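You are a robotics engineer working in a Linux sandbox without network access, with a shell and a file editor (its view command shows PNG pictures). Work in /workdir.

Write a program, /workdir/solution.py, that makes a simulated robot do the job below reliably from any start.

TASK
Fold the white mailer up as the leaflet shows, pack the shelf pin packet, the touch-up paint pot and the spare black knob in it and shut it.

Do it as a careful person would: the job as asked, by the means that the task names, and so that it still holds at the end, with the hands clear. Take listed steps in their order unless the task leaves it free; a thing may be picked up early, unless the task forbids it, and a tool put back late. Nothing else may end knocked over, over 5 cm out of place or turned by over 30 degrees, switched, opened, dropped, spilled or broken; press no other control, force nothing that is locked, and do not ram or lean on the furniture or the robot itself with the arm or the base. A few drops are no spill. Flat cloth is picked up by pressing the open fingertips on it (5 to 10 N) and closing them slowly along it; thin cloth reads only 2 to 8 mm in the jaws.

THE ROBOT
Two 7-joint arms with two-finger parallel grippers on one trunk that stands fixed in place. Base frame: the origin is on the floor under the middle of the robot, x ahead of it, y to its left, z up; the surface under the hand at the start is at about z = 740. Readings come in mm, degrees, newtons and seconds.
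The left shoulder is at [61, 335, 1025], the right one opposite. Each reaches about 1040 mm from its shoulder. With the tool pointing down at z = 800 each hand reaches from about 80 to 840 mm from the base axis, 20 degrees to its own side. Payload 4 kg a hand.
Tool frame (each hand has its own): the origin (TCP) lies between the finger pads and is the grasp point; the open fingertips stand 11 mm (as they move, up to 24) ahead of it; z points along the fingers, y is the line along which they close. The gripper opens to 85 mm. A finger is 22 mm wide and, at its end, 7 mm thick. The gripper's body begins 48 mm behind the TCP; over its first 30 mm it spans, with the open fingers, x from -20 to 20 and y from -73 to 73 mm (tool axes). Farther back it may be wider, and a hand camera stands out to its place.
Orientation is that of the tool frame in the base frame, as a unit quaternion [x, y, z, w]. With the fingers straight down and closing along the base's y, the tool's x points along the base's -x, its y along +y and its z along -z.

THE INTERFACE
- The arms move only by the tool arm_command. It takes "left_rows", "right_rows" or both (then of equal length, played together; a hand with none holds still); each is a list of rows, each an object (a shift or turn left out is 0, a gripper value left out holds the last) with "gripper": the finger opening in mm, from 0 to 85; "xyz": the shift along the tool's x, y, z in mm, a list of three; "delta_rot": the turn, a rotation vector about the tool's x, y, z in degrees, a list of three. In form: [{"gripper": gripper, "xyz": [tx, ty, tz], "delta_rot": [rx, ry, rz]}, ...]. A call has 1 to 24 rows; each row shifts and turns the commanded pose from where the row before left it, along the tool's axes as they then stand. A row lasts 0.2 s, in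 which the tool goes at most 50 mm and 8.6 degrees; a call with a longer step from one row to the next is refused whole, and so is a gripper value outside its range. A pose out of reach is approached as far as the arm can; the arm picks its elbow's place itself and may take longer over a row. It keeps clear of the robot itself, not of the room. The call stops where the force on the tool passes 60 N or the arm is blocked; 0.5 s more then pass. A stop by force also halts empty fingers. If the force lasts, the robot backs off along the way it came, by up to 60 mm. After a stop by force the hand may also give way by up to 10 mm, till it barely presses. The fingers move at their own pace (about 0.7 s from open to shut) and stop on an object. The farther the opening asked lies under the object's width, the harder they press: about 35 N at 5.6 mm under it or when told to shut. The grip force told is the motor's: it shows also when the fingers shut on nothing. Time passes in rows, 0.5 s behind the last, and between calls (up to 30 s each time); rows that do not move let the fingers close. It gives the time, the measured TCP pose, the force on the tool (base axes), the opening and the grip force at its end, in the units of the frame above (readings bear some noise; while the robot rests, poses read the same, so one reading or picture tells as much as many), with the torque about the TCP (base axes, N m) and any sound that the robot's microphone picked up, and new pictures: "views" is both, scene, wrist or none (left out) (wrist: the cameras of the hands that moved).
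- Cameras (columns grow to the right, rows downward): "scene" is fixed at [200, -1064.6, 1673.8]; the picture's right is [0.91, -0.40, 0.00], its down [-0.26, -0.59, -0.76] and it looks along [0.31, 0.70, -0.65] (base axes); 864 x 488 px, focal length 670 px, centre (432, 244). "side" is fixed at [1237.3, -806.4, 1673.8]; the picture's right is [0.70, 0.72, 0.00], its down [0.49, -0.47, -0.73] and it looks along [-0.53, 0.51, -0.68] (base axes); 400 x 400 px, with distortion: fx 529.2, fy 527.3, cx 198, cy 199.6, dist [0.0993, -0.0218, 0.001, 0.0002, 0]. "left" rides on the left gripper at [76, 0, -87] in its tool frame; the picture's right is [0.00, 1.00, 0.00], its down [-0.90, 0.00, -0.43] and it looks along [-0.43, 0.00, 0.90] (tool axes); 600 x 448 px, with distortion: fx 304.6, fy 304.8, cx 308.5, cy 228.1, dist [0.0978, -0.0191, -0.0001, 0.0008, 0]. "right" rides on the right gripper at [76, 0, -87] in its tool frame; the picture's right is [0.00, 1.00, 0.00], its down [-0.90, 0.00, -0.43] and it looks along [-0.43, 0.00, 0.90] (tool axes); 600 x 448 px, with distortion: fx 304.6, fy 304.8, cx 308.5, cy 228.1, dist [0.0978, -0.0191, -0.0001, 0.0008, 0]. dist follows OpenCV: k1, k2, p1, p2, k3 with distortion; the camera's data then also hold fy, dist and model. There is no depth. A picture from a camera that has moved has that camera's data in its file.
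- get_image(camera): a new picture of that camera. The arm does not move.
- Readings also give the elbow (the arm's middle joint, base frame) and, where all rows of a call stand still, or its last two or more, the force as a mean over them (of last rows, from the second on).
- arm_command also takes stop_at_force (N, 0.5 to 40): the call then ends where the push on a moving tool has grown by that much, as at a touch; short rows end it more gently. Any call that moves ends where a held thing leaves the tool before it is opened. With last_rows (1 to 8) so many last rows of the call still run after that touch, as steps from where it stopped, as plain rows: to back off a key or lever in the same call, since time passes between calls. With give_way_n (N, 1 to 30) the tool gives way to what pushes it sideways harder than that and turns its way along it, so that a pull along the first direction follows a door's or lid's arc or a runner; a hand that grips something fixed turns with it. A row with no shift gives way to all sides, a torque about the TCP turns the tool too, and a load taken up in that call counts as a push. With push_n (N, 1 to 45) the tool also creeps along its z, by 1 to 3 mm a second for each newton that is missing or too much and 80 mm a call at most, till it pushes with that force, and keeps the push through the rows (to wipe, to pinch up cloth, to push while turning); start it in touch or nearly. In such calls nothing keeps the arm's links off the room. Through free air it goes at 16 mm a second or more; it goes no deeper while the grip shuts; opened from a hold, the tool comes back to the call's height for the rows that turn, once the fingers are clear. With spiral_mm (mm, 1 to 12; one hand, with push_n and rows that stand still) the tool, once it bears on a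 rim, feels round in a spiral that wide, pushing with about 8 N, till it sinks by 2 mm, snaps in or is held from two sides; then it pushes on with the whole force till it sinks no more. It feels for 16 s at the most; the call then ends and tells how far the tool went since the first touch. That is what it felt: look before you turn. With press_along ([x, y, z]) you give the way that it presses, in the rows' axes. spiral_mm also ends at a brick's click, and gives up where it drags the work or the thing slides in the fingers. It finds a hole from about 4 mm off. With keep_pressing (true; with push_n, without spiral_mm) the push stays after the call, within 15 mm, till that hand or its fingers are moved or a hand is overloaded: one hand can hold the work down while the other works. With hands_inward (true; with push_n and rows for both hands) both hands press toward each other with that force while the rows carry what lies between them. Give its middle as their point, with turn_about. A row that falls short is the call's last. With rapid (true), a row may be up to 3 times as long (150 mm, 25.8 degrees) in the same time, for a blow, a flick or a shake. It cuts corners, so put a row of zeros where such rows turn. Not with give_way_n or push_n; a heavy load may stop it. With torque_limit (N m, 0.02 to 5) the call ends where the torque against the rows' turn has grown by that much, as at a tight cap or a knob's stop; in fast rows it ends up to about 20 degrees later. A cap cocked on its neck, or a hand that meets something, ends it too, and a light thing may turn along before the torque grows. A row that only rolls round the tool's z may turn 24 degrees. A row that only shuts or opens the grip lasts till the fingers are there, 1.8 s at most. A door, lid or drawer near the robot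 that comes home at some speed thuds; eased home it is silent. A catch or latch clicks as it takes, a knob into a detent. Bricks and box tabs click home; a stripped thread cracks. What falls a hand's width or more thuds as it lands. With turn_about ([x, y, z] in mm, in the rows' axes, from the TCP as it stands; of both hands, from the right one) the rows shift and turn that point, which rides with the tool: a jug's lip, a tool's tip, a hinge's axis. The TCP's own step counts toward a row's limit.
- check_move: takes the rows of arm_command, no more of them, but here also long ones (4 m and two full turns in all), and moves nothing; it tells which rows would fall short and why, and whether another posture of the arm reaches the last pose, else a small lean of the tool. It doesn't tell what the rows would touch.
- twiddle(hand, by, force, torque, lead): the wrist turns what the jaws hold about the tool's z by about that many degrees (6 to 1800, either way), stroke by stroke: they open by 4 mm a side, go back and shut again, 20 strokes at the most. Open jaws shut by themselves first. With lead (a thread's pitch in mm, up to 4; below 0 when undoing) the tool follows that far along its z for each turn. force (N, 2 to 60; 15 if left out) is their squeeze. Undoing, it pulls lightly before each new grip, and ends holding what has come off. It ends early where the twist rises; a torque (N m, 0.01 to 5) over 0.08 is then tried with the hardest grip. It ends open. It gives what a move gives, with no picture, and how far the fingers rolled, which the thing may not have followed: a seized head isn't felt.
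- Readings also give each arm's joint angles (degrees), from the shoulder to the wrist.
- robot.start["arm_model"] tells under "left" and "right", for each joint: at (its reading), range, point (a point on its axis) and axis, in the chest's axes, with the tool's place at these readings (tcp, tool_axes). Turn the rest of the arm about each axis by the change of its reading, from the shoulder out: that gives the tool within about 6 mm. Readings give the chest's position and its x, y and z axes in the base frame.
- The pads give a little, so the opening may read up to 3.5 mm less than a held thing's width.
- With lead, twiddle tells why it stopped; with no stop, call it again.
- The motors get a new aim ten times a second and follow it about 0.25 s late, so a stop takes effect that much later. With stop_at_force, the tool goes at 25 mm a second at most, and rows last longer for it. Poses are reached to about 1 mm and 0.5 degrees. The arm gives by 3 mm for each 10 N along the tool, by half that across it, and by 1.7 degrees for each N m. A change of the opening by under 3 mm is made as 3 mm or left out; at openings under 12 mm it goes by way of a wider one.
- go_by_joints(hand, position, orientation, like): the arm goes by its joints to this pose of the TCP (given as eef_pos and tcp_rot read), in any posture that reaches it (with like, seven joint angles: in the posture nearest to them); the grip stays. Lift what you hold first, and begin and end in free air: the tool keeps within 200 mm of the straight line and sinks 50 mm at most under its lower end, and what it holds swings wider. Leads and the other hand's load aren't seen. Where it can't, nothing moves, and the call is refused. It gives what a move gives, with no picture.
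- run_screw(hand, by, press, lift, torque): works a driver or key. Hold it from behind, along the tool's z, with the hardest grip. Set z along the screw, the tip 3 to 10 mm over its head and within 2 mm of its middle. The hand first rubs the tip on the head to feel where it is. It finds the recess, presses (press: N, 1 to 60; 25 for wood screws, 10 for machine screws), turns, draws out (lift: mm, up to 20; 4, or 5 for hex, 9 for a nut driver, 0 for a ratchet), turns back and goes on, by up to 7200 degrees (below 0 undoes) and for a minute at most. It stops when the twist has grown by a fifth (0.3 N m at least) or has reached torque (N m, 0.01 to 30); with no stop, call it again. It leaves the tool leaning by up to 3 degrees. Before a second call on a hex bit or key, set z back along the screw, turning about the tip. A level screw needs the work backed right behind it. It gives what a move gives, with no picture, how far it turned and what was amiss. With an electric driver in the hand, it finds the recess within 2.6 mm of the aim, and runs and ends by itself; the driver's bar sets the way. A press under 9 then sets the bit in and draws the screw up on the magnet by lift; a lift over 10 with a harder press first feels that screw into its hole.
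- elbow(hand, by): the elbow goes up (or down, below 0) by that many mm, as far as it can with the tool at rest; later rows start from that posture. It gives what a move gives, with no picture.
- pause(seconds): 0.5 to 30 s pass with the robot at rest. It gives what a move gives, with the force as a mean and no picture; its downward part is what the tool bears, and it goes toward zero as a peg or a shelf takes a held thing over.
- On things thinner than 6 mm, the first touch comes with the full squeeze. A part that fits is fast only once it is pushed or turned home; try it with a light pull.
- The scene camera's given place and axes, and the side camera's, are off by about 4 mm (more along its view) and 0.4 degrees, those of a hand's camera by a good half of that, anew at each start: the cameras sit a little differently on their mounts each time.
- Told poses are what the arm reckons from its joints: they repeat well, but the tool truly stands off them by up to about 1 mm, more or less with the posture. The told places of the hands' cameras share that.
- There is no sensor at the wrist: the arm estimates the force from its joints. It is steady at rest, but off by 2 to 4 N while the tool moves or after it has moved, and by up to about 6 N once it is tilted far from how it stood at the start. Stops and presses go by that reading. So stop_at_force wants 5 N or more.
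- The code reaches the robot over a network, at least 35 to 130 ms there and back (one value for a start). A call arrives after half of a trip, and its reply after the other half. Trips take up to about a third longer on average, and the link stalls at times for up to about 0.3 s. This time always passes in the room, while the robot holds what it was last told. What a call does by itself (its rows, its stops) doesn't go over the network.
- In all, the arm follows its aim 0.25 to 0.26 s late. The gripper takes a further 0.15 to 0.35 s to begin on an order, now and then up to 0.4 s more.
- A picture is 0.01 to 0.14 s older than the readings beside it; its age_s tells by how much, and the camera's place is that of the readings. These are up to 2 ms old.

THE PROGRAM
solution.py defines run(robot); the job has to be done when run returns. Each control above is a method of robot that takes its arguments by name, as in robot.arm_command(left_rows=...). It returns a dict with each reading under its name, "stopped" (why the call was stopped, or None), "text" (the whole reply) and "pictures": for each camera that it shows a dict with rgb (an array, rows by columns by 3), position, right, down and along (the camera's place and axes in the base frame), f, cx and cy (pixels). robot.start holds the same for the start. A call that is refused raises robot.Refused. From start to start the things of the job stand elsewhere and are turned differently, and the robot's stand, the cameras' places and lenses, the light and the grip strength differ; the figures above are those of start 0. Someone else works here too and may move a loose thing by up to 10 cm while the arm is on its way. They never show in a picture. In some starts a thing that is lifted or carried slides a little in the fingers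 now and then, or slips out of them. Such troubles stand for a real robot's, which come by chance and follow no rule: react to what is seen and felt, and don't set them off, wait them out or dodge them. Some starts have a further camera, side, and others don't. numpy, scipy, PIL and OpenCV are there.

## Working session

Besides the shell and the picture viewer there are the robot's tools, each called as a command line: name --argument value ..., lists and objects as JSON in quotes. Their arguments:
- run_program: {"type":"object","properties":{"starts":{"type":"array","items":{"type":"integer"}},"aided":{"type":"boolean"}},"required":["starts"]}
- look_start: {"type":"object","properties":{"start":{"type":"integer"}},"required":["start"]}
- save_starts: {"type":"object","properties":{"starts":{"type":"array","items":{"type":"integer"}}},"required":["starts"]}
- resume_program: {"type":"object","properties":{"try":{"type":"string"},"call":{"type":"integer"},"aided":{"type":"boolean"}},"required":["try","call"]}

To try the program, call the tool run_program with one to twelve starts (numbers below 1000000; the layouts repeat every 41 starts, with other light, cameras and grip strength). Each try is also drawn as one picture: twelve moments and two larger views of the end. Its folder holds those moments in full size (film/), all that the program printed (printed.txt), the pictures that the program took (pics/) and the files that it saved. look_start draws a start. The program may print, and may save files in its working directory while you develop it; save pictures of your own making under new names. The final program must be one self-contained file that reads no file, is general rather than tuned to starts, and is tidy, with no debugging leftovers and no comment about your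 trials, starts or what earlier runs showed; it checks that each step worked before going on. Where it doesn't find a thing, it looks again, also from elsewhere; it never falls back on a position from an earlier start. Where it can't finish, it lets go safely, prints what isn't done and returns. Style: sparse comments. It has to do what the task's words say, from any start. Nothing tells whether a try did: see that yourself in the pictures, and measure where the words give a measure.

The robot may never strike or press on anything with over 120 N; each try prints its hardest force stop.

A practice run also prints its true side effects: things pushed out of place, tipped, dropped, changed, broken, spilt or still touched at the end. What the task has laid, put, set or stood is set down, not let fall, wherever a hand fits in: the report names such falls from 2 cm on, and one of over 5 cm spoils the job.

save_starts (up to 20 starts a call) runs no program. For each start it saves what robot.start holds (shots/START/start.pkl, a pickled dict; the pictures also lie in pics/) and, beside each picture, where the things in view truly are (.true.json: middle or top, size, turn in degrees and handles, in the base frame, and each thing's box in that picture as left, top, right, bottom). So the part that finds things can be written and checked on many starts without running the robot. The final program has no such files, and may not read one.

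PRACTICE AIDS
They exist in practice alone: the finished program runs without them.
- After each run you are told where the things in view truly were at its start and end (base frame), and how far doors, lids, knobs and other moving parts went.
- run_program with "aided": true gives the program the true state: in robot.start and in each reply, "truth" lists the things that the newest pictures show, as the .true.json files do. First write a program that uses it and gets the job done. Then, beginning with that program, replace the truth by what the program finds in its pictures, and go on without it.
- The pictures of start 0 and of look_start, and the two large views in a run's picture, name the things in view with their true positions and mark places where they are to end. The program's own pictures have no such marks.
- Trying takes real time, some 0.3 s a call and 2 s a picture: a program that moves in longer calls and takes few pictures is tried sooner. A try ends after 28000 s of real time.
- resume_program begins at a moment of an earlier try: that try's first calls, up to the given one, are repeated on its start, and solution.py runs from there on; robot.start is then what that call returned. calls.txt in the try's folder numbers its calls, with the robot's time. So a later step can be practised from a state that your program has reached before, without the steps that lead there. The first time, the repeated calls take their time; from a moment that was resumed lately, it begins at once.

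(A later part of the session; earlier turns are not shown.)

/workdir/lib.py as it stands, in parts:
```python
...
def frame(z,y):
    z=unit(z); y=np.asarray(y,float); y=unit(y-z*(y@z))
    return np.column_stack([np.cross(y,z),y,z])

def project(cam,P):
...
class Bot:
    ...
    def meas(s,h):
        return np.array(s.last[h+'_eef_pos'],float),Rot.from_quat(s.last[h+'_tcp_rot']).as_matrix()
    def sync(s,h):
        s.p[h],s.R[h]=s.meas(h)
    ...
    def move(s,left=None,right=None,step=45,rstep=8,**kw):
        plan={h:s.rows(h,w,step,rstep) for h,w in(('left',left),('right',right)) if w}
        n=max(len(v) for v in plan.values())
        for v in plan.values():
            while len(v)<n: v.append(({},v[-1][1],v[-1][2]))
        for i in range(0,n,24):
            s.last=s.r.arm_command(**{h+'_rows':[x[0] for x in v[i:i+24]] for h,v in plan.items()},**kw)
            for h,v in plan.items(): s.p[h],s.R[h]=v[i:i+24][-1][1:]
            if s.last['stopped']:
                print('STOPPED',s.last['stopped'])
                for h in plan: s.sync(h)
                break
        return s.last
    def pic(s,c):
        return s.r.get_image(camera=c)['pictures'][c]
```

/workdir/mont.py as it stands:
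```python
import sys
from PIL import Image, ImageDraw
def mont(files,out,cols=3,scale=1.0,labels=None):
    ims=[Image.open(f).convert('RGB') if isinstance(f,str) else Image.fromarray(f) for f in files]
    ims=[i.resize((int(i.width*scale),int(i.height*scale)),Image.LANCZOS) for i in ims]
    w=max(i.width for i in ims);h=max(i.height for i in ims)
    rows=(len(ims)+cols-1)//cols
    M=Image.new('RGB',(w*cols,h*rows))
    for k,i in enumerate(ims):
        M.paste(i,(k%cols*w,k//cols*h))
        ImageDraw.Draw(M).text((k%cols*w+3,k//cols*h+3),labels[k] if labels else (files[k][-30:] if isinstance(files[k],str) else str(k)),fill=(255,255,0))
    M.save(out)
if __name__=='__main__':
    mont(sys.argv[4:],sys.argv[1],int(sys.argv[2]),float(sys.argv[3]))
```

run_program --starts '[0]' --aided true

```text
start 0: the program ran to its end; ended at 24 s after 11 calls; force stops 0; side effects: none; picture: runs/003_start0/film.png
truly, at the start (base frame, mm): white mailer middle [521.0, -255.0, 741.0], turned -112.0 degrees; shelf pin packet middle [543.0, 25.0, 750.0], turned 117.0 degrees; white mailer inside top [525.0, -257.0, 743.0], turned -112.0 degrees; touch-up paint pot middle [624.0, 34.0, 755.0], turned -65.0 degrees; spare black knob middle [468.0, -2.0, 752.0], turned -15.0 degrees; white mailer right front ear middle [401.0, -325.0, 741.0], turned to -0.0 degrees (shut 90.0, open 0.0); white mailer right outer wall middle [476.0, -364.0, 741.0], turned to -0.0 degrees (shut 90.0, open 0.0); white mailer right wall top middle [464.0, -395.0, 741.0], turned to 0.0 degrees (shut 90.0, open 0.0); white mailer right inner wall middle [451.0, -425.0, 741.0], turned to 0.0 degrees (shut 90.0, open 0.0); white mailer front wall middle [442.0, -223.0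, 741.0], turned to 0.0 degrees (shut 90.0, open 0.0); white mailer right back ear middle [557.0, -389.0, 741.0], turned to 0.0 degrees (shut 90.0, open 0.0); white mailer left front ear middle [484.0, -121.0, 741.0], turned to -0.0 degrees (shut 90.0, open 0.0); white mailer back wall middle [601.0, -288.0, 741.0], turned to -0.0 degrees (shut 90.0, open 0.0); white mailer left inner wall middle [590.0, -86.0, 741.0], turned to 0.0 degrees (shut 90.0, open 0.0); white mailer left wall top middle [578.0, -116.0, 741.0], turned to 0.0 degrees (shut 90.0, open 0.0); white mailer right lid wing middle [642.0, -412.0, 741.0], turned to 0.0 degrees (shut 90.0, open 0.0)
truly, at the end (base frame, mm): white mailer middle [521.0, -255.0, 741.0], turned -112.0 degrees; shelf pin packet middle [543.0, 25.0, 750.0], turned 117.0 degrees; white mailer inside top [525.0, -257.0, 743.0], turned -112.0 degrees; touch-up paint pot middle [624.0, 34.0, 755.0], turned -65.0 degrees; spare black knob middle [468.0, -2.0, 752.0], turned -15.0 degrees; white mailer left outer wall middle [566.0, -146.0, 741.0], turned to -0.0 degrees (shut 90.0, open 0.0); white mailer front wall middle [442.0, -223.0, 741.0], turned to 0.0 degrees (shut 90.0, open 0.0); white mailer left front ear middle [484.0, -121.0, 741.0], turned to -0.0 degrees (shut 90.0, open 0.0); white mailer left wall top middle [578.0, -116.0, 741.0], turned to 0.0 degrees (shut 90.0, open 0.0); white mailer back wall middle [601.0, -288.0, 741.0], turned to -0.0 degrees (shut 90.0, open 0.0); white mailer left back ear middle [641.0, -186.0, 741.0], turned to 0.0 degrees (shut 90.0, open 0.0); white mailer left inner wall middle [590.0, -86.0, 741.0], turned to 0.0 degrees (shut 90.0, open 0.0); white mailer right outer wall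 middle [476.0, -364.0, 741.0], turned to -0.0 degrees (shut 90.0, open 0.0); white mailer right front ear middle [401.0, -325.0, 741.0], turned to -0.0 degrees (shut 90.0, open 0.0); white mailer right back ear middle [557.0, -389.0, 741.0], turned to 0.0 degrees (shut 90.0, open 0.0); white mailer lid middle [679.0, -320.0, 741.0], turned to -0.0 degrees (shut 90.0, open 0.0)
truly, parts that move: white mailer right front ear turns from 90 (shut) to 0 (open) degrees: -0 at the start, -0 to -0 on the way, -0 at the end; white mailer right outer wall turns from 90 (shut) to 0 (open) degrees: -0 at the start, -0 to -0 on the way, -0 at the end; white mailer right wall top turns from 90 (shut) to 0 (open) degrees: 0 at the start, 0 to 0 on the way, 0 at the end; white mailer right inner wall turns from 90 (shut) to 0 (open) degrees: 0 at the start, 0 to 0 on the way, 0 at the end; white mailer front wall turns from 90 (shut) to 0 (open) degrees: 0 at the start, 0 to 0 on the way, 0 at the end; white mailer right back ear turns from 90 (shut) to 0 (open) degrees: 0 at the start, 0 to 0 on the way, 0 at the end; white mailer left front ear turns from 90 (shut) to 0 (open) degrees: -0 at the start, -0 to -0 on the way, -0 at the end; white mailer back wall turns from 90 (shut) to 0 (open) degrees: -0 at the start, -0 to -0 on the way, -0 at the end
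s': [0.92, -0.38, 0.0], 'pivot': [473.0, -144.0, 741.0], 'now': -0.0, 'shut_open': [90.0, 0.0]}, {'name': 'white mailer back wall', 'centre': [601.0, -288.0, 741.0], 'moves': 'turns', 'axis': [-0.38, -0.92, 0.0], 'pivot': [573.0, -277.0, 741.0], 'now': -0.0, 'shut_open': [90.0, 0.0]}, {'name': 'white mailer left inner wall', 'centre': [590.0, -86.0, 741.0], 'handles': [[599.0, -66.0, 741.0]], 'moves': 'turns', 'axis': [0.92, -0.38, 0.0], 'pivot': [579.0, -113.0, 741.0], 'now': 0.0, 'shut_open': [90.0, 0.0]}, {'name': 'white mailer left wall top', 'centre': [578.0, -116.0, 741.0], 'moves': 'turns', 'axis': [0.92, -0.38, 0.0], 'pivot': [577.0, -119.0, 741.0], 'now': 0.0, 'shut_open': [90.0, 0.0]}, {'name': 'white mailer right lid wing', 'centre': [642.0, -412.0, 741.0], 'handles': [[645.0, -435.0, 741.0]], 'moves': 'turns', 'axis': [-0.92, 0.38, 0.0], 'pivot': [648.0, -391.0, 741.0], 'now': 0.0, 'shut_open': [90.0, 0.0]}]
['Refused', 'start']
[ 702.4423766  -180.         1044.47128253] [[-0.90996223  0.          0.41471165]
 [ 0.          1.          0.        ]
 [-0.41471165  0.         -0.90996223]]
time: 2.9
left_eef_pos: [446.7, 109.4, 1049.7]
left_tcp_rot: [-0.001, 1.0, 0.0, 0.0]
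left_force: [0.1, 0.6, 0.2]
left_ft_torque: [0.03, -0.08, 0.23]
left_gripper_width: 85.1
left_gripper_force: 0.1
left_joint angles: [8.1, 22.2, -31.9, 81.7, 11.7, 79.4, 139.7]
left_elbow: [215.1, 314.0, 1416.1]
right_eef_pos: [702.0, -180.6, 1044.3]
right_tcp_rot: [0.001, 0.977, 0.0, 0.213]
right_force: [1.0, -0.6, 1.0]
right_ft_torque: [0.02, 0.29, -0.07]
right_gripper_width: 85.1
right_gripper_force: 0.0
right_joint angles: [162.1, -49.1, 104.6, 69.3, 65.5, 76.5, 131.0]
right_elbow: [362.8, -414.1, 1305.0]
right joints allow a turn about the tool's z of: [320.0, -40.0]
chest position: [0.1, 0.1, 1024.7]
chest axes: [[1.0, 0.0, 0.0], [0.0, 1.0, 0.0], [0.0, 0.0, 1.0]]
[829.1, -280.6, 1029.8] [ 829.04682092 -280.         1030.19252156]
[759.7, -280.3, 929.9] [ 759.04682092 -280.          930.19252156]
[822.7, -189.7, 1020.0] [ 829.04682092 -180.         1030.19252156]
[752.4, -190.0, 919.5] [ 759.04682092 -180.          930.19252156]
[792.1, -133.6, 977.8] [ 829.04682092  -80.         1030.19252156]
[722.5, -132.1, 877.9] [759.04682092 -80.         930.19252156]
[516.0, -306.6, 776.5] [ 552.1441 -255.      829.7558]
[465.2, -431.1, 776.2] [ 501.1441 -380.      829.7558]
[643.2, -380.6, 862.7] [ 711.1441 -320.      829.7558]
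[523.4, -210.2, 861.9] [ 591.1441 -150.      829.7558]
```

```bash
cd /workdir; ls runs/003_start0 runs/003_start0/pics runs/003_start0/film; cat runs/003_start0/calls.txt | cut -c1-400; python3 mont.py tmp/m.png 3 1 runs/003_start0/pics/00[1-9]_right.png
```

```text
runs/003_start0:
calls.txt
film
film.png
pics
printed.txt
solution.py

runs/003_start0/film:
00_0s.png
01_0s.png
02_3s.png
03_3s.png
04_9s.png
05_9s.png
06_14s.png
07_14s.png
08_22s.png
09_22s.png
10_24s.png
11_24s.png

runs/003_start0/pics:
000_left.json
000_left.png
000_right.json
000_right.png
000_scene.json
000_scene.png
000_side.json
000_side.png
001_right.json
001_right.png
001_scene.json
001_scene.png
002_right.json
002_right.png
003_right.json
003_right.png
004_right.json
004_right.png
006_right.json
006_right.png
007_right.json
007_right.png
008_right.json
008_right.png
010_right.json
010_right.png
011_right.json
011_right.png
012_right.json
012_right.png
014_right.json
014_right.png
1 2.9 s arm_command
2 4.4 s arm_command
3 6.4 s arm_command
4 8.8 s arm_command
5 10.2 s arm_command
6 12.2 s arm_command
7 14.1 s arm_command
8 16.8 s arm_command
9 18.8 s arm_command
10 21.9 s arm_command
11 24.4 s arm_command
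```

View /workdir/tmp/m.png

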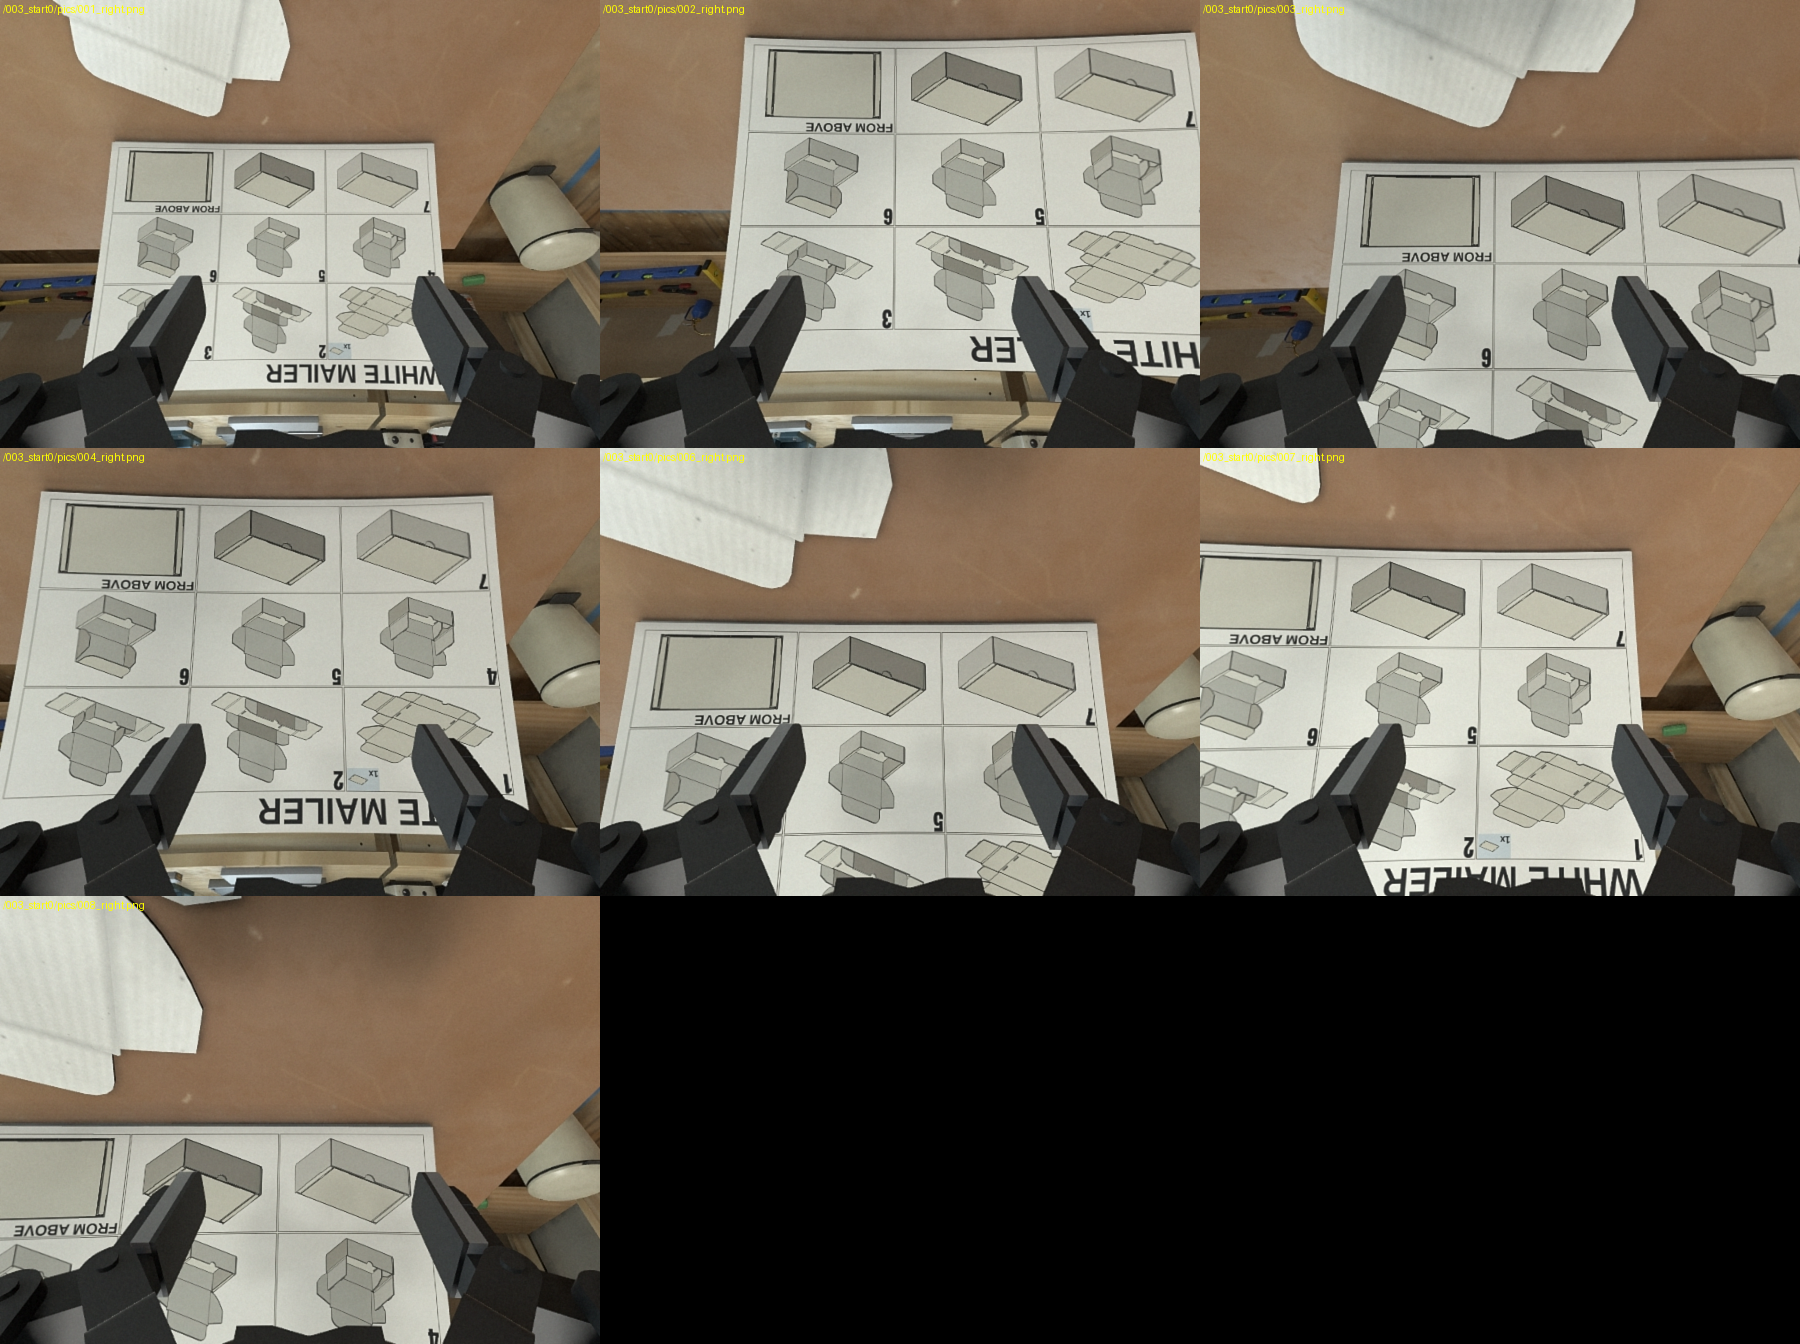

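```bash
cd /workdir; python3 -c "
from PIL import Image
import numpy as np
from mont import mont
def c(n,box):
    i=Image.open(f'runs/003_start0/pics/{n}_right.png').crop(box).rotate(180); return np.array(i.resize((600,int(600*i.height/i.width)),Image.BICUBIC))
mont([c('007',(280,295,430,400)),c('004',(190,235,340,340)),c('004',(30,235,180,340)),c('003',(470,260,600,370)),c('003',(310,260,440,370)),c('002',(155,130,285,225)),c('003',(450,165,600,265)),c('003',(300,165,450,265)),c('003',(145,165,295,265))],'tmp/m.png',3)
"
```

```text
(no output)
```

View /workdir/tmp/m.png

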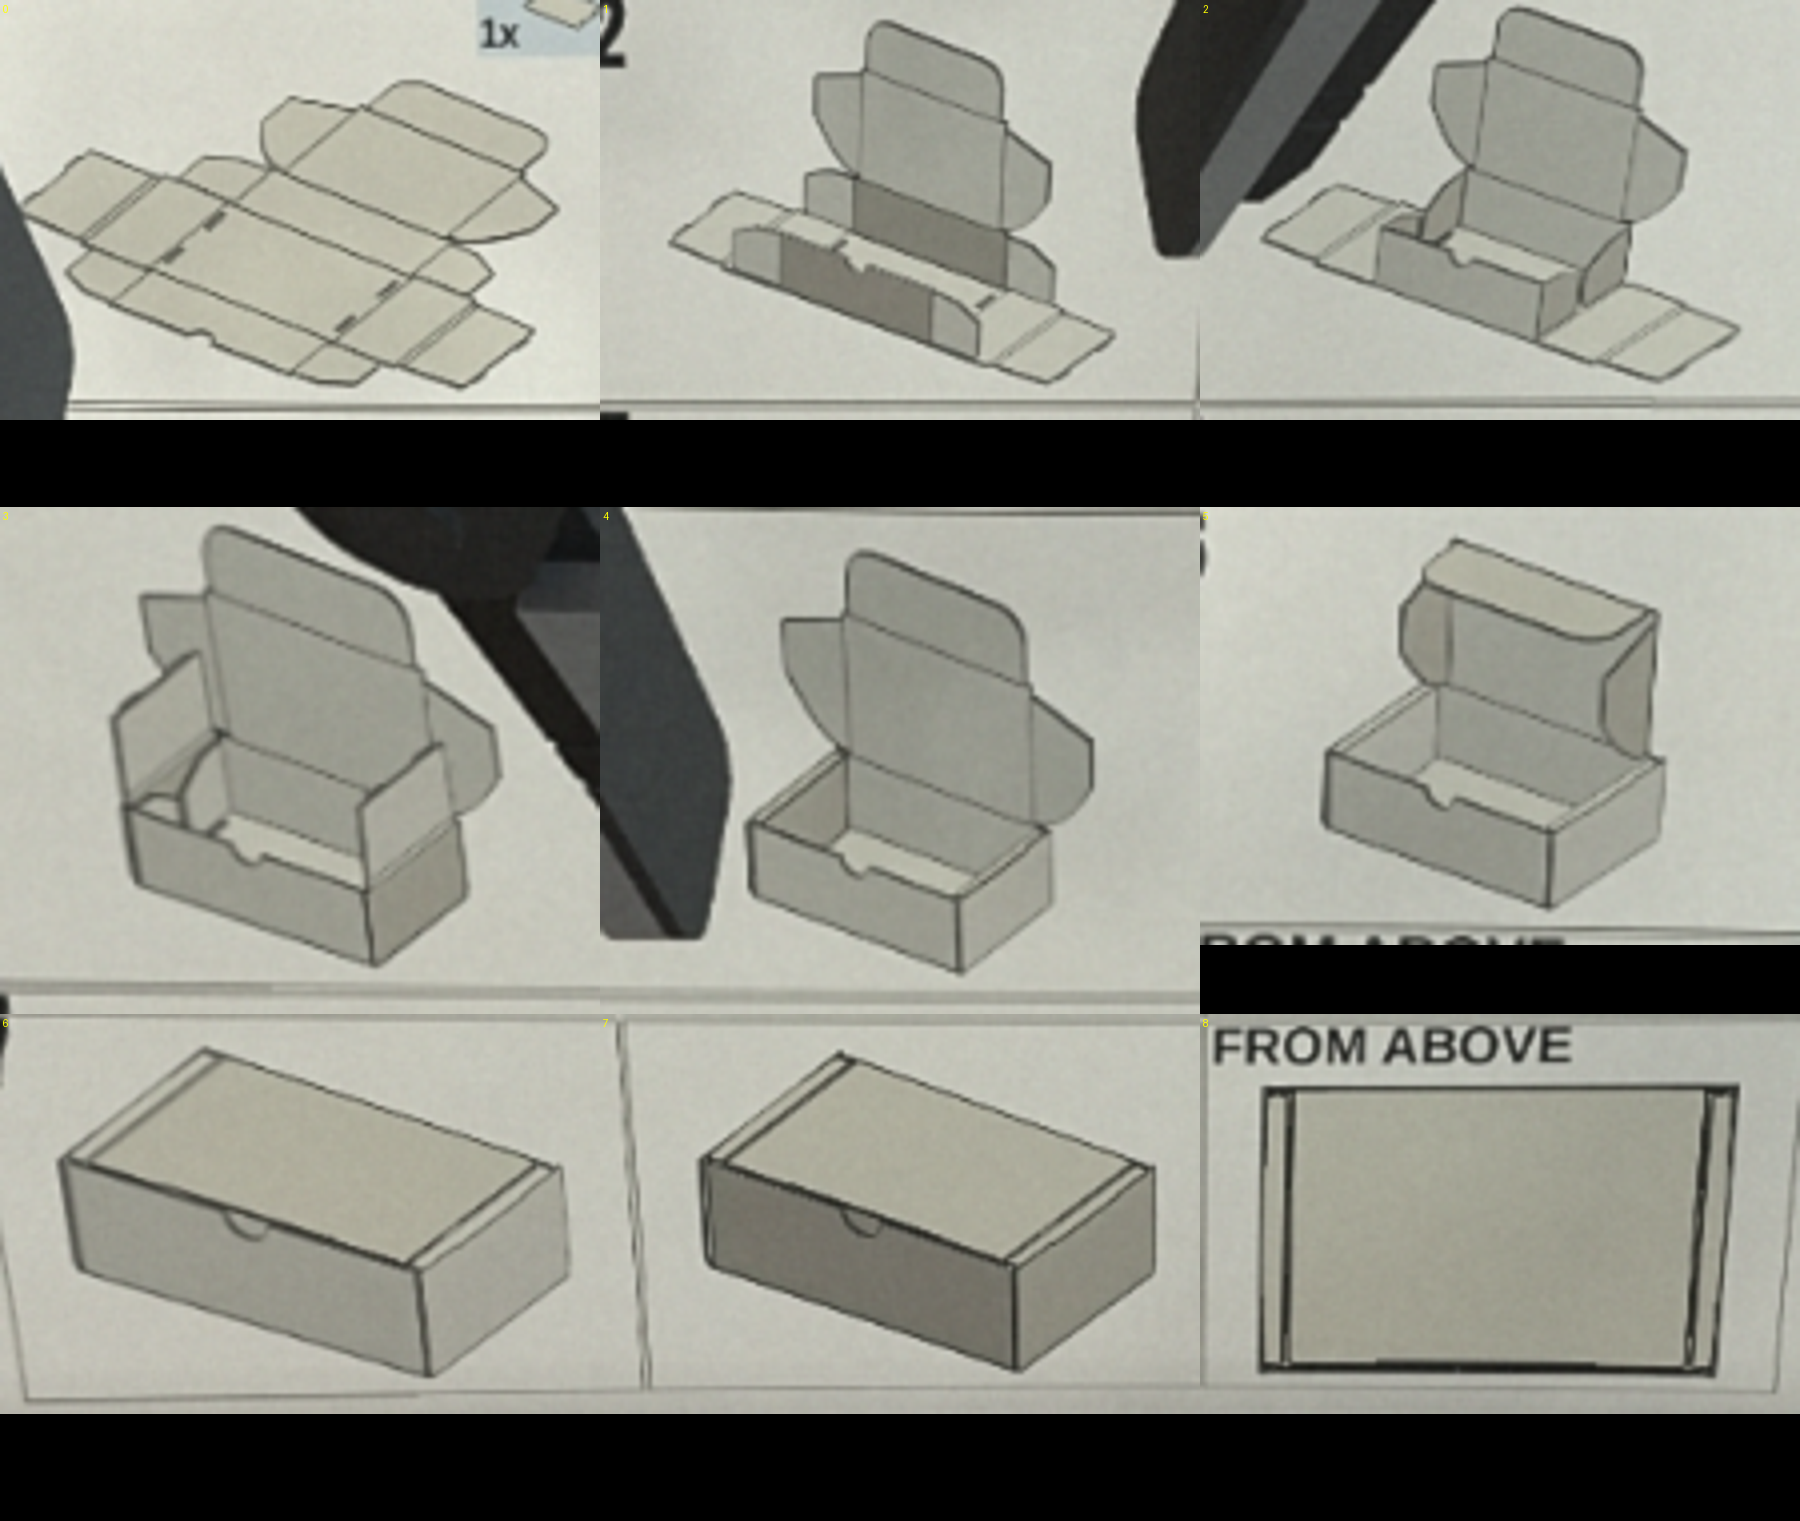

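```bash
cd /workdir; cat > geo.py <<'E'
import json,glob,pickle,numpy as np
acc={}
for s in range(31):
    T={}
    for f in glob.glob(f'shots/{s}/pics/*.true.json'):
        for t in json.load(open(f))['things']: T[t['name']]=t
    m=T['white mailer']; c=np.array(m['centre']); a=np.radians(m['yaw'])
    R=np.array([[np.cos(a),-np.sin(a),0],[np.sin(a),np.cos(a),0],[0,0,1]])
    for n,t in T.items():
        if 'pivot' in t:
            acc.setdefault(n,[]).append(np.r_[(t['centre']-c)@R,(t['pivot']-c)@R,np.array(t['axis'])@R,((t['handles'][0]-c)@R if 'handles' in t else [0,0,0]),t['shut_open']])
        if n.endswith('inside'): acc.setdefault(n,[]).append((t['top']-c)@R)
np.set_printoptions(precision=1,suppress=True,linewidth=200)
for n,v in sorted(acc.items()): print(n[13:].ljust(18),np.mean(v,0),len(v))
E
python3 geo.py
cat > rect.py <<'E'
import json,sys,numpy as np,cv2
from PIL import Image
from lib import *
def load(f):
    c=json.load(open(f+'.json'))
    for k in('position','right','down','along'): c[k]=np.array(c[k])
    c['rgb']=np.array(Image.open(f+'.png').convert('RGB')); return c
def rect(c,o,yaw,z,box,s):
    u,v=np.meshgrid(np.arange(box[0],box[1],1/s),np.arange(box[3],box[2],-1/s))
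    a=np.radians(yaw)
    P=np.stack([o[0]+u*np.cos(a)-v*np.sin(a),o[1]+u*np.sin(a)+v*np.cos(a),u*0+z],-1)
    q=project(c,P).astype(np.float32)
    return cv2.remap(c['rgb'],q[...,0],q[...,1],cv2.INTER_CUBIC)
def grid(im,box,s,st=20):
    im=im.copy()
    for u in range(box[0],box[1],st):
        x=int((u-box[0])*s); im[::4,x]=(255,0,0); cv2.putText(im,str(u),(x+1,10),0,0.35,(0,0,255),1)
    for v in range(box[3],box[2],-st):
        y=int((box[3]-v)*s); im[y,::4]=(255,0,0); cv2.putText(im,str(v),(1,y-1),0,0.35,(0,0,255),1)
    return im
E
python3 -c "
from rect import *
from mont import mont
box=(-240,240,-140,300)
mont([grid(rect(load(f),(521,-255),-112.4,743,box,2),box,2) for f in ['shots/0/pics/000_right','runs/003_start0/pics/010_right','runs/003_start0/pics/012_right','runs/003_start0/pics/014_right']],'tmp/m.png',2)"
```

```text
back wall          [ 0.2 86.2  0.   0.1 56.5  0.   1.  -0.   0.   0.   0.   0.  90.   0. ] 30
front wall         [ -0.1 -85.7   0.   -0.2 -56.5   0.   -1.    0.    0.    0.    0.    0.   90.    0. ] 24
inside             [0.1 4.  1.7] 31
left back ear      [-109.9   84.7    0.   -84.8   86.9    0.     0.     1.     0.  -129.3   80.8    0.    90.     0. ] 22
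left front ear     [-110.   -84.6    0.   -85.1  -86.7    0.     0.     1.     0.  -129.5  -80.5    0.    90.     0. ] 13
left inner wall    [-183.     0.4    0.  -154.     0.2    0.     0.     1.     0.  -204.3    0.6    0.    90.     0. ] 16
left lid wing      [ -98.5  171.4    0.2  -76.8  168.8    0.2    0.     1.     0.  -118.9  183.     0.2   90.     0. ] 12
left outer wall    [-118.     0.     0.   -88.2    0.1    0.     0.     1.     0.     0.     0.     0.    90.     0. ] 22
left wall top      [-150.8    0.2    0.  -147.2    0.2    0.     0.     1.     0.     0.     0.     0.    90.     0. ] 15
lid                [ -0.1 170.6   0.1  -0.1 115.6   0.    1.    0.    0.    0.    0.    0.   90.    0. ] 16
right back ear     [109.9  84.6   0.   85.1  86.8   0.   -0.   -1.   -0.  129.5  80.6   0.   90.    0. ] 28
right front ear    [109.9 -84.9   0.   84.8 -86.9   0.   -0.   -1.    0.  129.3 -81.    0.   90.    0. ] 25
right inner wall   [183.2  -0.2   0.1 154.1  -0.1   0.   -0.   -1.    0.  204.5  -0.1   0.2  90.    0. ] 26
right lid wing     [ 98.8 171.2   0.1  77.2 168.8   0.1  -0.   -1.   -0.  119.2 182.9   0.1  90.    0. ] 22
right outer wall   [118.1  -0.1   0.   88.4   0.   -0.   -0.   -1.    0.    0.    0.    0.   90.    0. ] 29
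right wall top     [151.   -0.1   0.  147.5   0.1   0.   -0.   -1.    0.    0.    0.    0.   90.    0. ] 28
tuck flap          [ -0.1 251.3   0.8  -0.3 225.2   0.6   1.    0.    0.   -0.  269.4   0.8  90.    0. ] 12
```

View /workdir/tmp/m.png

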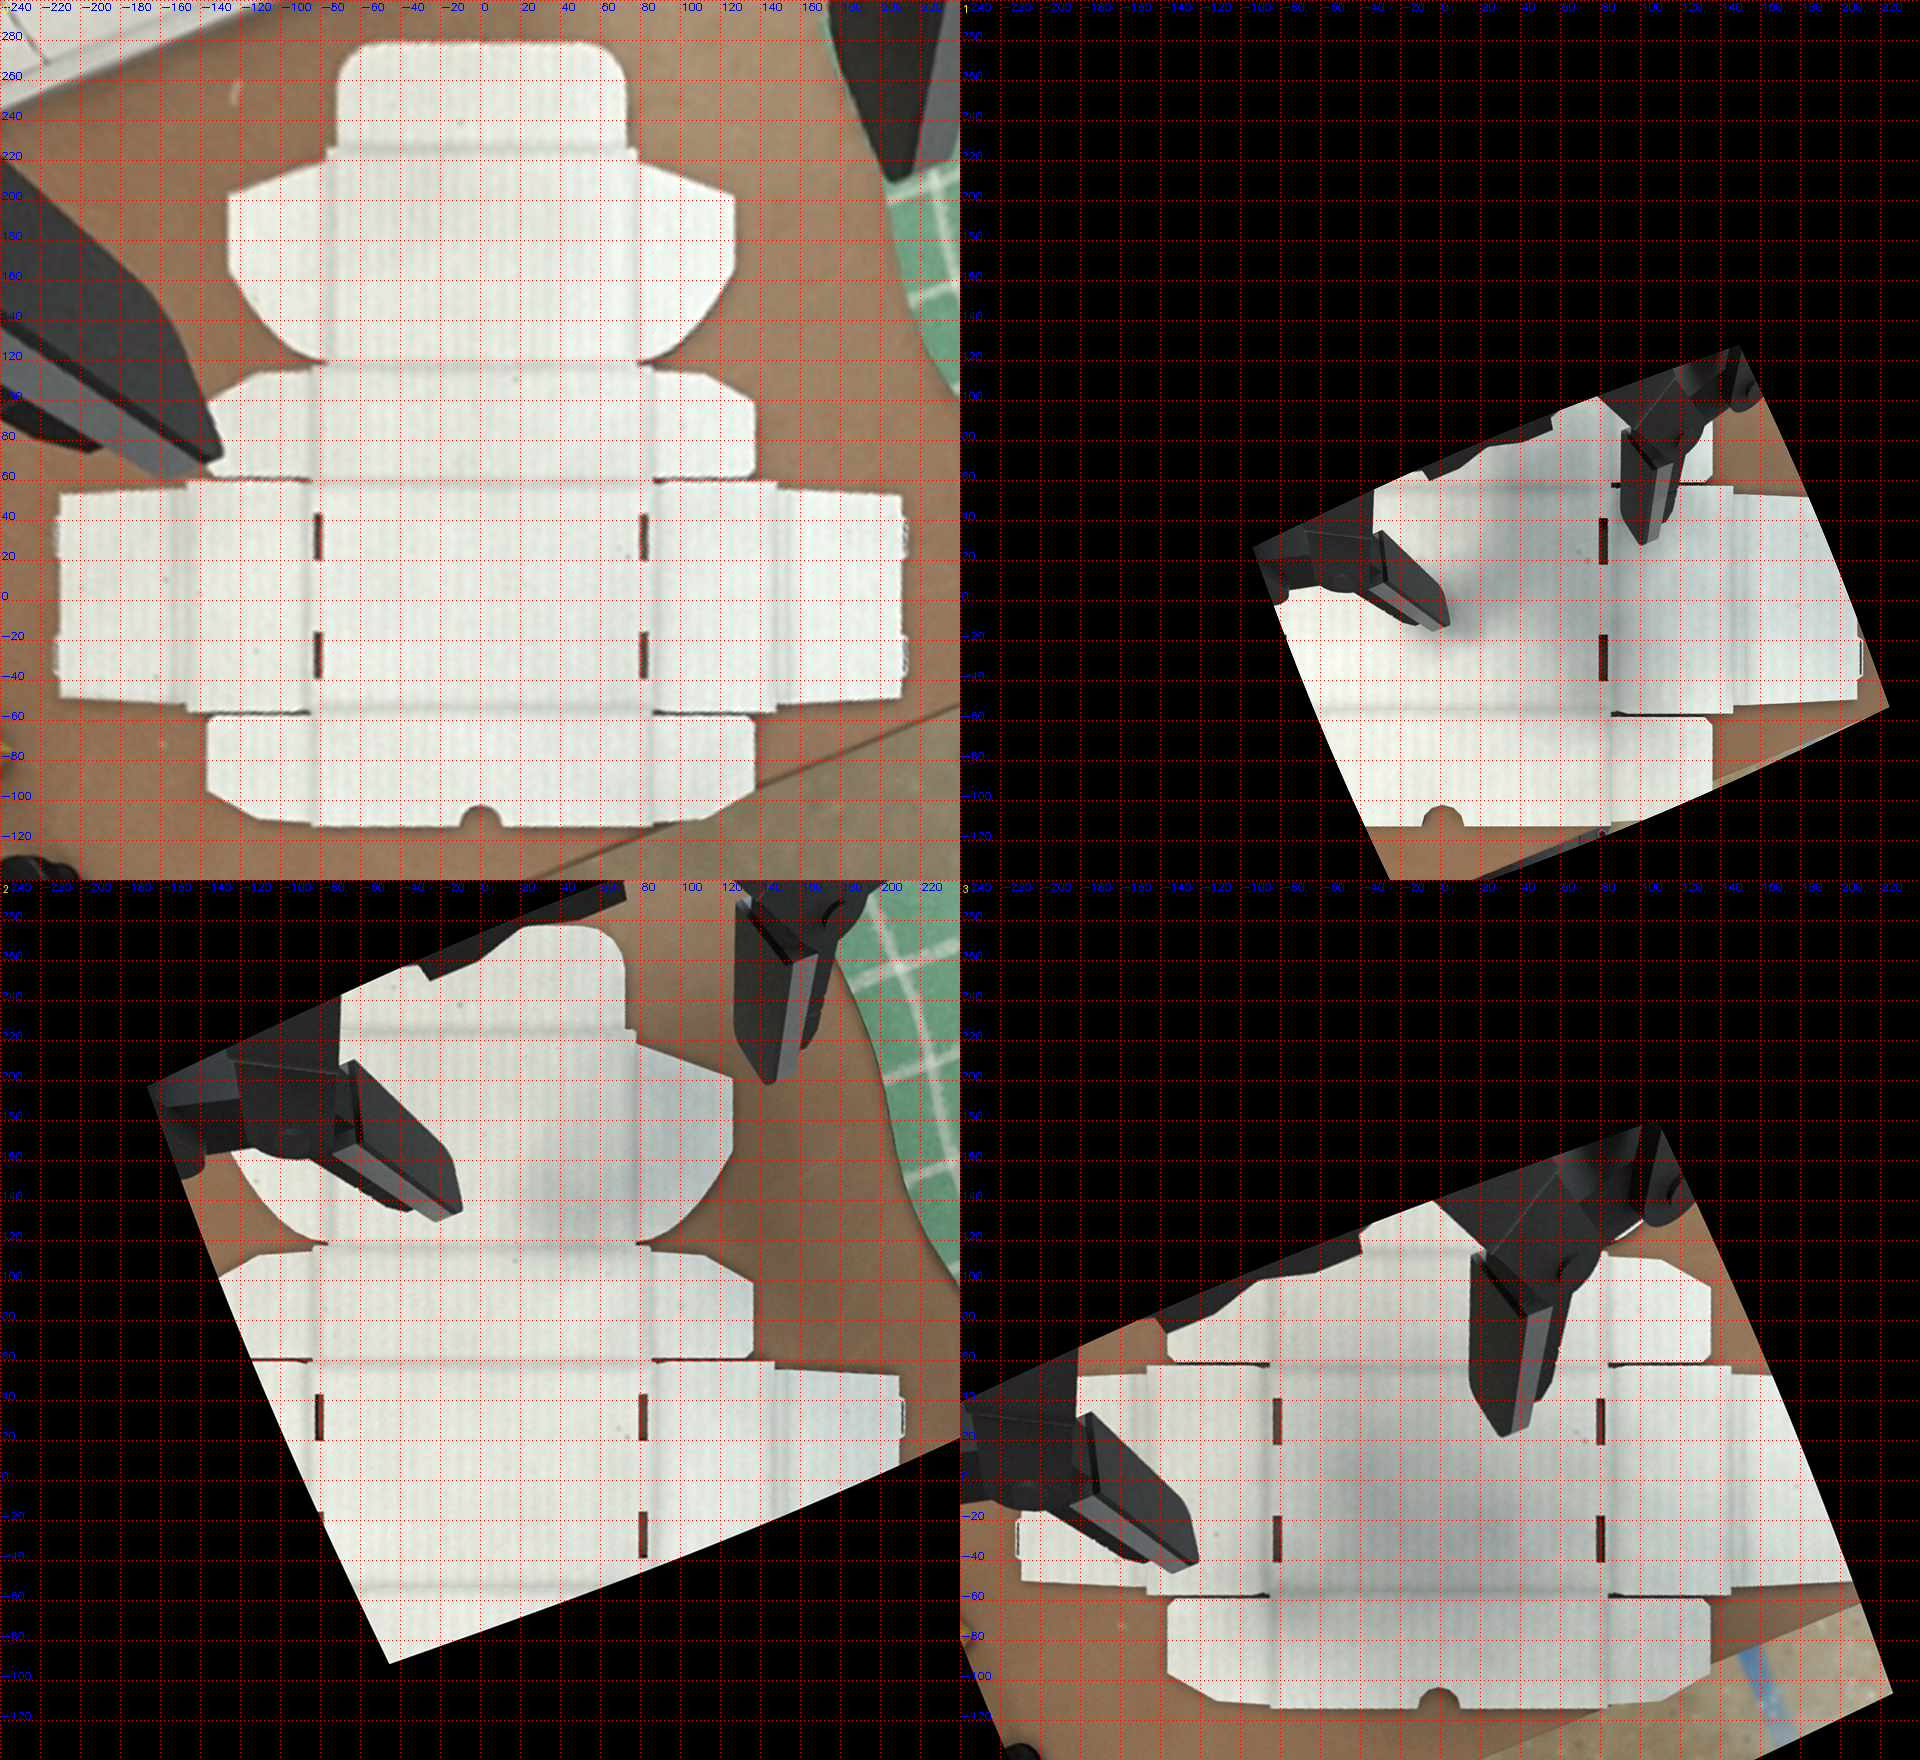

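```bash
cd /workdir; python3 - <<'E'
s=open('lib.py').read()
s=s.replace("""            if s.last['stopped']:
                print('STOPPED',s.last['stopped'])
""","""            extra=[l for l in s.last['text'].split('\\n') if not l.startswith(('time:','left_','right_','chest ','left joints','right joints'))]
            err={h:np.round(s.meas(h)[0]-s.p[h],1).tolist() for h in plan}
            if extra or max(np.abs(e).max() for e in err.values())>2.5: print('  note',s.last['time'],err,[e[:300] for e in extra if not e.startswith('truth')])
            if max(np.abs(e).max() for e in err.values())>6 and not s.last['stopped']:
                for h in plan: s.sync(h)
            if s.last['stopped']:
                print('STOPPED',s.last['stopped'])
""")
s+='''
def camto(target,d,el,az):
    a=np.array([np.cos(np.radians(el))*np.cos(np.radians(az)),np.cos(np.radians(el))*np.sin(np.radians(az)),-np.sin(np.radians(el))])
    r=np.array([-np.sin(np.radians(az)),np.cos(np.radians(az)),0])
    dn=np.cross(a,r)
    C=np.column_stack([r,dn,a]); T=np.column_stack([[0,1,0],[-0.9026,0,-0.4305],[-0.4305,0,0.9026]])
    R=C@T.T
    return np.asarray(target)-a*d-R@np.array([76,0,-87.]),R
def down(az):
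    a=np.radians(az); return frame([0,0,-1],[-np.sin(a),np.cos(a),0])
'''
open('lib.py','w').write(s)
E
cat > solution.py <<'E'
import sys; sys.path.insert(0,'/workdir')
from lib import *
import pickle
def run(robot):
    b=Bot(robot)
    p,R=camto([480,100,1050],330,10,90)
    b.move(left=[([480,100,960],down(0),0)],right=[(p,R)],step=30)
    out=[]
    for az,g in((0,0),(90,0),(90,85),(90,40),(-45,0)):
        b.move(left=[([480,100,960],down(az),g),(None,None),(None,None),(None,None)])
        out.append((b.pic('right'),b.meas('left'),b.last['left_gripper_width']))
    pickle.dump(out,open('grip.pkl','wb'))
    print(b.last['text'])
    b.move(left=[([480,100,900],down(0),0)],right=[([480,-250,900],down(0),0)],step=30)
    r=robot.check_move(right_rows=[{'xyz':[0,14,0]}]*24); print(r['text'], r.keys())
    r=b.move(right=[([480,60,900],down(0),0)],step=20); print(r['text'])
E
```

```text
(no output)
```

run_program --starts '[5]'

```text
start 5: the program ran to its end; ended at 25 s after 14 calls; force stops 0; side effects: none; picture: runs/004_start5/film.png
truly, at the start (base frame, mm): white mailer middle [496.0, -158.0, 741.0], turned -85.0 degrees; shelf pin packet middle [417.0, 128.0, 750.0], turned -61.0 degrees; white mailer inside top [500.0, -158.0, 743.0], turned -85.0 degrees; touch-up paint pot middle [665.0, 72.0, 755.0], turned 151.0 degrees; spare black knob middle [578.0, 119.0, 752.0], turned 141.0 degrees; white mailer right outer wall middle [505.0, -276.0, 741.0], turned to -0.0 degrees (shut 90.0, open 0.0); white mailer back wall middle [582.0, -151.0, 741.0], turned to -0.0 degrees (shut 90.0, open 0.0); white mailer right wall top middle [508.0, -309.0, 741.0], turned to 0.0 degrees (shut 90.0, open 0.0); white mailer front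 wall middle [410.0, -165.0, 741.0], turned to 0.0 degrees (shut 90.0, open 0.0); white mailer right back ear middle [589.0, -261.0, 741.0], turned to 0.0 degrees (shut 90.0, open 0.0); white mailer right front ear middle [420.0, -275.0, 741.0], turned to -0.0 degrees (shut 90.0, open 0.0); white mailer right inner wall middle [511.0, -341.0, 741.0], turned to 0.0 degrees (shut 90.0, open 0.0); white mailer left inner wall middle [481.0, 24.0, 741.0], turned to 0.0 degrees (shut 90.0, open 0.0); white mailer left outer wall middle [486.0, -41.0, 741.0], turned to -0.0 degrees (shut 90.0, open 0.0); white mailer lid middle [666.0, -145.0, 741.0], turned to -0.0 degrees (shut 90.0, open 0.0); white mailer right lid wing middle [674.0, -243.0, 741.0], turned to 0.0 degrees (shut 90.0, open 0.0)
truly, at the end (base frame, mm): white mailer middle [496.0, -158.0, 741.0], turned -85.0 degrees; shelf pin packet middle [417.0, 128.0, 750.0], turned -61.0 degrees; white mailer inside top [500.0, -158.0, 743.0], turned -85.0 degrees; touch-up paint pot middle [665.0, 72.0, 755.0], turned 151.0 degrees; spare black knob middle [578.0, 119.0, 752.0], turned 141.0 degrees; white mailer left wall top middle [484.0, -8.0, 741.0], turned to 0.0 degrees (shut 90.0, open 0.0); white mailer left inner wall middle [481.0, 24.0, 741.0], turned to 0.0 degrees (shut 90.0, open 0.0); white mailer left outer wall middle [486.0, -41.0, 741.0], turned to -0.0 degrees (shut 90.0, open 0.0); white mailer left front ear middle [403.0, -56.0, 741.0], turned to -0.0 degrees (shut 90.0, open 0.0); white mailer left back ear middle [571.0, -42.0, 741.0], turned to 0.0 degrees (shut 90.0, open 0.0); white mailer front wall middle [410.0, -165.0, 741.0], turned to 0.0 degrees (shut 90.0, open 0.0); white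 mailer back wall middle [582.0, -151.0, 741.0], turned to -0.0 degrees (shut 90.0, open 0.0); white mailer left lid wing middle [659.0, -46.0, 741.0], turned to 0.0 degrees (shut 90.0, open 0.0); white mailer lid middle [666.0, -145.0, 741.0], turned to -0.0 degrees (shut 90.0, open 0.0); white mailer right outer wall middle [505.0, -276.0, 741.0], turned to -0.0 degrees (shut 90.0, open 0.0); white mailer right front ear middle [420.0, -275.0, 741.0], turned to -0.0 degrees (shut 90.0, open 0.0)
truly, parts that move: white mailer right outer wall turns from 90 (shut) to 0 (open) degrees: -0 at the start, -0 to -0 on the way, -0 at the end; white mailer back wall turns from 90 (shut) to 0 (open) degrees: -0 at the start, -0 to -0 on the way, -0 at the end; white mailer right wall top turns from 90 (shut) to 0 (open) degrees: 0 at the start, 0 to 0 on the way, 0 at the end; white mailer front wall turns from 90 (shut) to 0 (open) degrees: 0 at the start, 0 to 0 on the way, 0 at the end; white mailer right back ear turns from 90 (shut) to 0 (open) degrees: 0 at the start, 0 to 0 on the way, 0 at the end; white mailer right front ear turns from 90 (shut) to 0 (open) degrees: -0 at the start, -0 to -0 on the way, -0 at the end; white mailer right inner wall turns from 90 (shut) to 0 (open) degrees: 0 at the start, 0 to 0 on the way, 0 at the end; white mailer left inner wall turns from 90 (shut) to 0 (open) degrees: 0 at the start, 0 to 0 on the way, 0 at the end
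.5 {'left': [-0.3, -0.3, 0.5], 'right': [1.3, -5.9, -6.4]} ['right hand out of reach, approached as far as the arm can: row 13 (row 13: joint 6, 7 at its end (1 is at the shoulder); short by 9.0 mm and 6.0 degrees)']
time: 17.9
left_eef_pos: [480.6, 100.4, 960.0]
left_tcp_rot: [0.382, 0.924, -0.002, 0.0]
left_force: [1.0, 1.1, -0.2]
left_mean force: [0.97, 1.06, -0.12]
left_ft_torque: [-0.14, 0.17, 0.03]
left_gripper_width: 0.0
left_gripper_force: 20.1
left_joint angles: [-3.0, 37.8, -54.2, 85.8, 31.2, 72.4, 170.0]
left_elbow: [312.9, 351.2, 1360.0]
right_eef_pos: [480.8, -115.6, 1112.6]
right_tcp_rot: [-0.6, 0.669, 0.311, 0.309]
right_force: [0.7, 0.0, -0.4]
right_mean force: [0.7, 0.02, -0.54]
right_ft_torque: [-0.27, 0.15, -0.22]
right_gripper_width: 85.1
right_gripper_force: 0.0
right_joint angles: [-8.7, 94.5, -169.5, 96.5, 84.6, 117.4, 175.5]
right_elbow: [471.9, -411.2, 993.1]
left joints allow a turn about the tool's z of: [30.0, -360.0]
chest position: [-0.0, -0.1, 1024.7]
chest axes: [[1.0, 0.0, 0.0], [0.0, 1.0, 0.0], [0.0, 0.0, 1.0]]
right hand would fall short: row 19, 20, 21, 22, 23, 24 (row 19: the arm would meet the other arm; short by 4.0 mm and 0.0 degrees; no clear posture reaches the last pose from here; it does with the tool turned by [21.0, 21.0, 0.0] degrees about the base axes) dict_keys(['stopped', 'text', 'right hand would fall short', 'pictures'])
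  note 24.7 {'right': [2.9, -61.9, -2.6]} ['right hand out of reach, approached as far as the arm can: row 14 (row 14: the arm would meet the other arm; short by 11.0 mm and 0.0 degrees)']
time: 24.7
left_eef_pos: [484.1, 116.1, 898.1]
left_tcp_rot: [-0.005, 1.0, -0.016, -0.003]
left_force: [2.4, 26.8, 0.4]
left_ft_torque: [-1.81, 0.29, -0.14]
left_gripper_width: 0.0
left_gripper_force: 20.0
left_joint angles: [0.0, 37.2, -41.0, 93.3, 25.7, 58.7, 131.0]
left_elbow: [310.9, 337.0, 1362.0]
right_eef_pos: [482.9, -1.9, 897.4]
right_tcp_rot: [0.002, 1.0, 0.013, 0.001]
right_force: [0.0, -28.2, -2.0]
right_ft_torque: [1.75, 0.17, 0.03]
right_gripper_width: 0.0
right_gripper_force: 15.2
right_joint angles: [3.1, 70.7, -92.6, 80.1, 71.3, 94.2, 95.3]
right_elbow: [455.0, -321.1, 1170.0]
right hand out of reach, approached as far as the arm can: row 14 (row 14: the arm would meet the other arm; short by 11.0 mm and 0.0 degrees)
right joints allow a turn about the tool's z of: [50.0, -80.0]
chest position: [-0.0, -0.0, 1024.7]
chest axes: [[1.0, 0.0, 0.0], [0.0, 1.0, -0.0001], [0.0, 0.0001, 1.0]]
```

```bash
cd /workdir; cat > g.py <<'E'
import pickle
from rect import *
from mont import mont
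out=pickle.load(open('runs/004_start5/grip.pkl','rb'))
ims=[]
for (c,(p,R),w),ax in zip(out[:4],(0,1,1,1)):
    box=(-130,130,-40,300); s=3
    u,v=np.meshgrid(np.arange(box[0],box[1],1/s),np.arange(box[3],box[2],-1/s))
    P=p+u[...,None]*R[:,ax]-v[...,None]*R[:,2]
    q=project(c,P).astype(np.float32)
    im=cv2.remap(c['rgb'],q[...,0],q[...,1],cv2.INTER_CUBIC)
    im=(255*(im/255.)**0.55).astype(np.uint8)
    ims.append(grid(im,(-130,130,-40,300),s)); print((c['position']-p)@R,w)
mont(ims[:3],'tmp/m.png',3,0.85)
E
python3 g.py
```

```text
[   9.9 -330.2 -148.8] 0.0
[ 329.91325312    9.35316872 -148.37349375] 0.0
[ 329.92586491    8.88648977 -148.37413509] 85.1
[ 329.92586491    8.88648977 -148.37413509] 40.1
```

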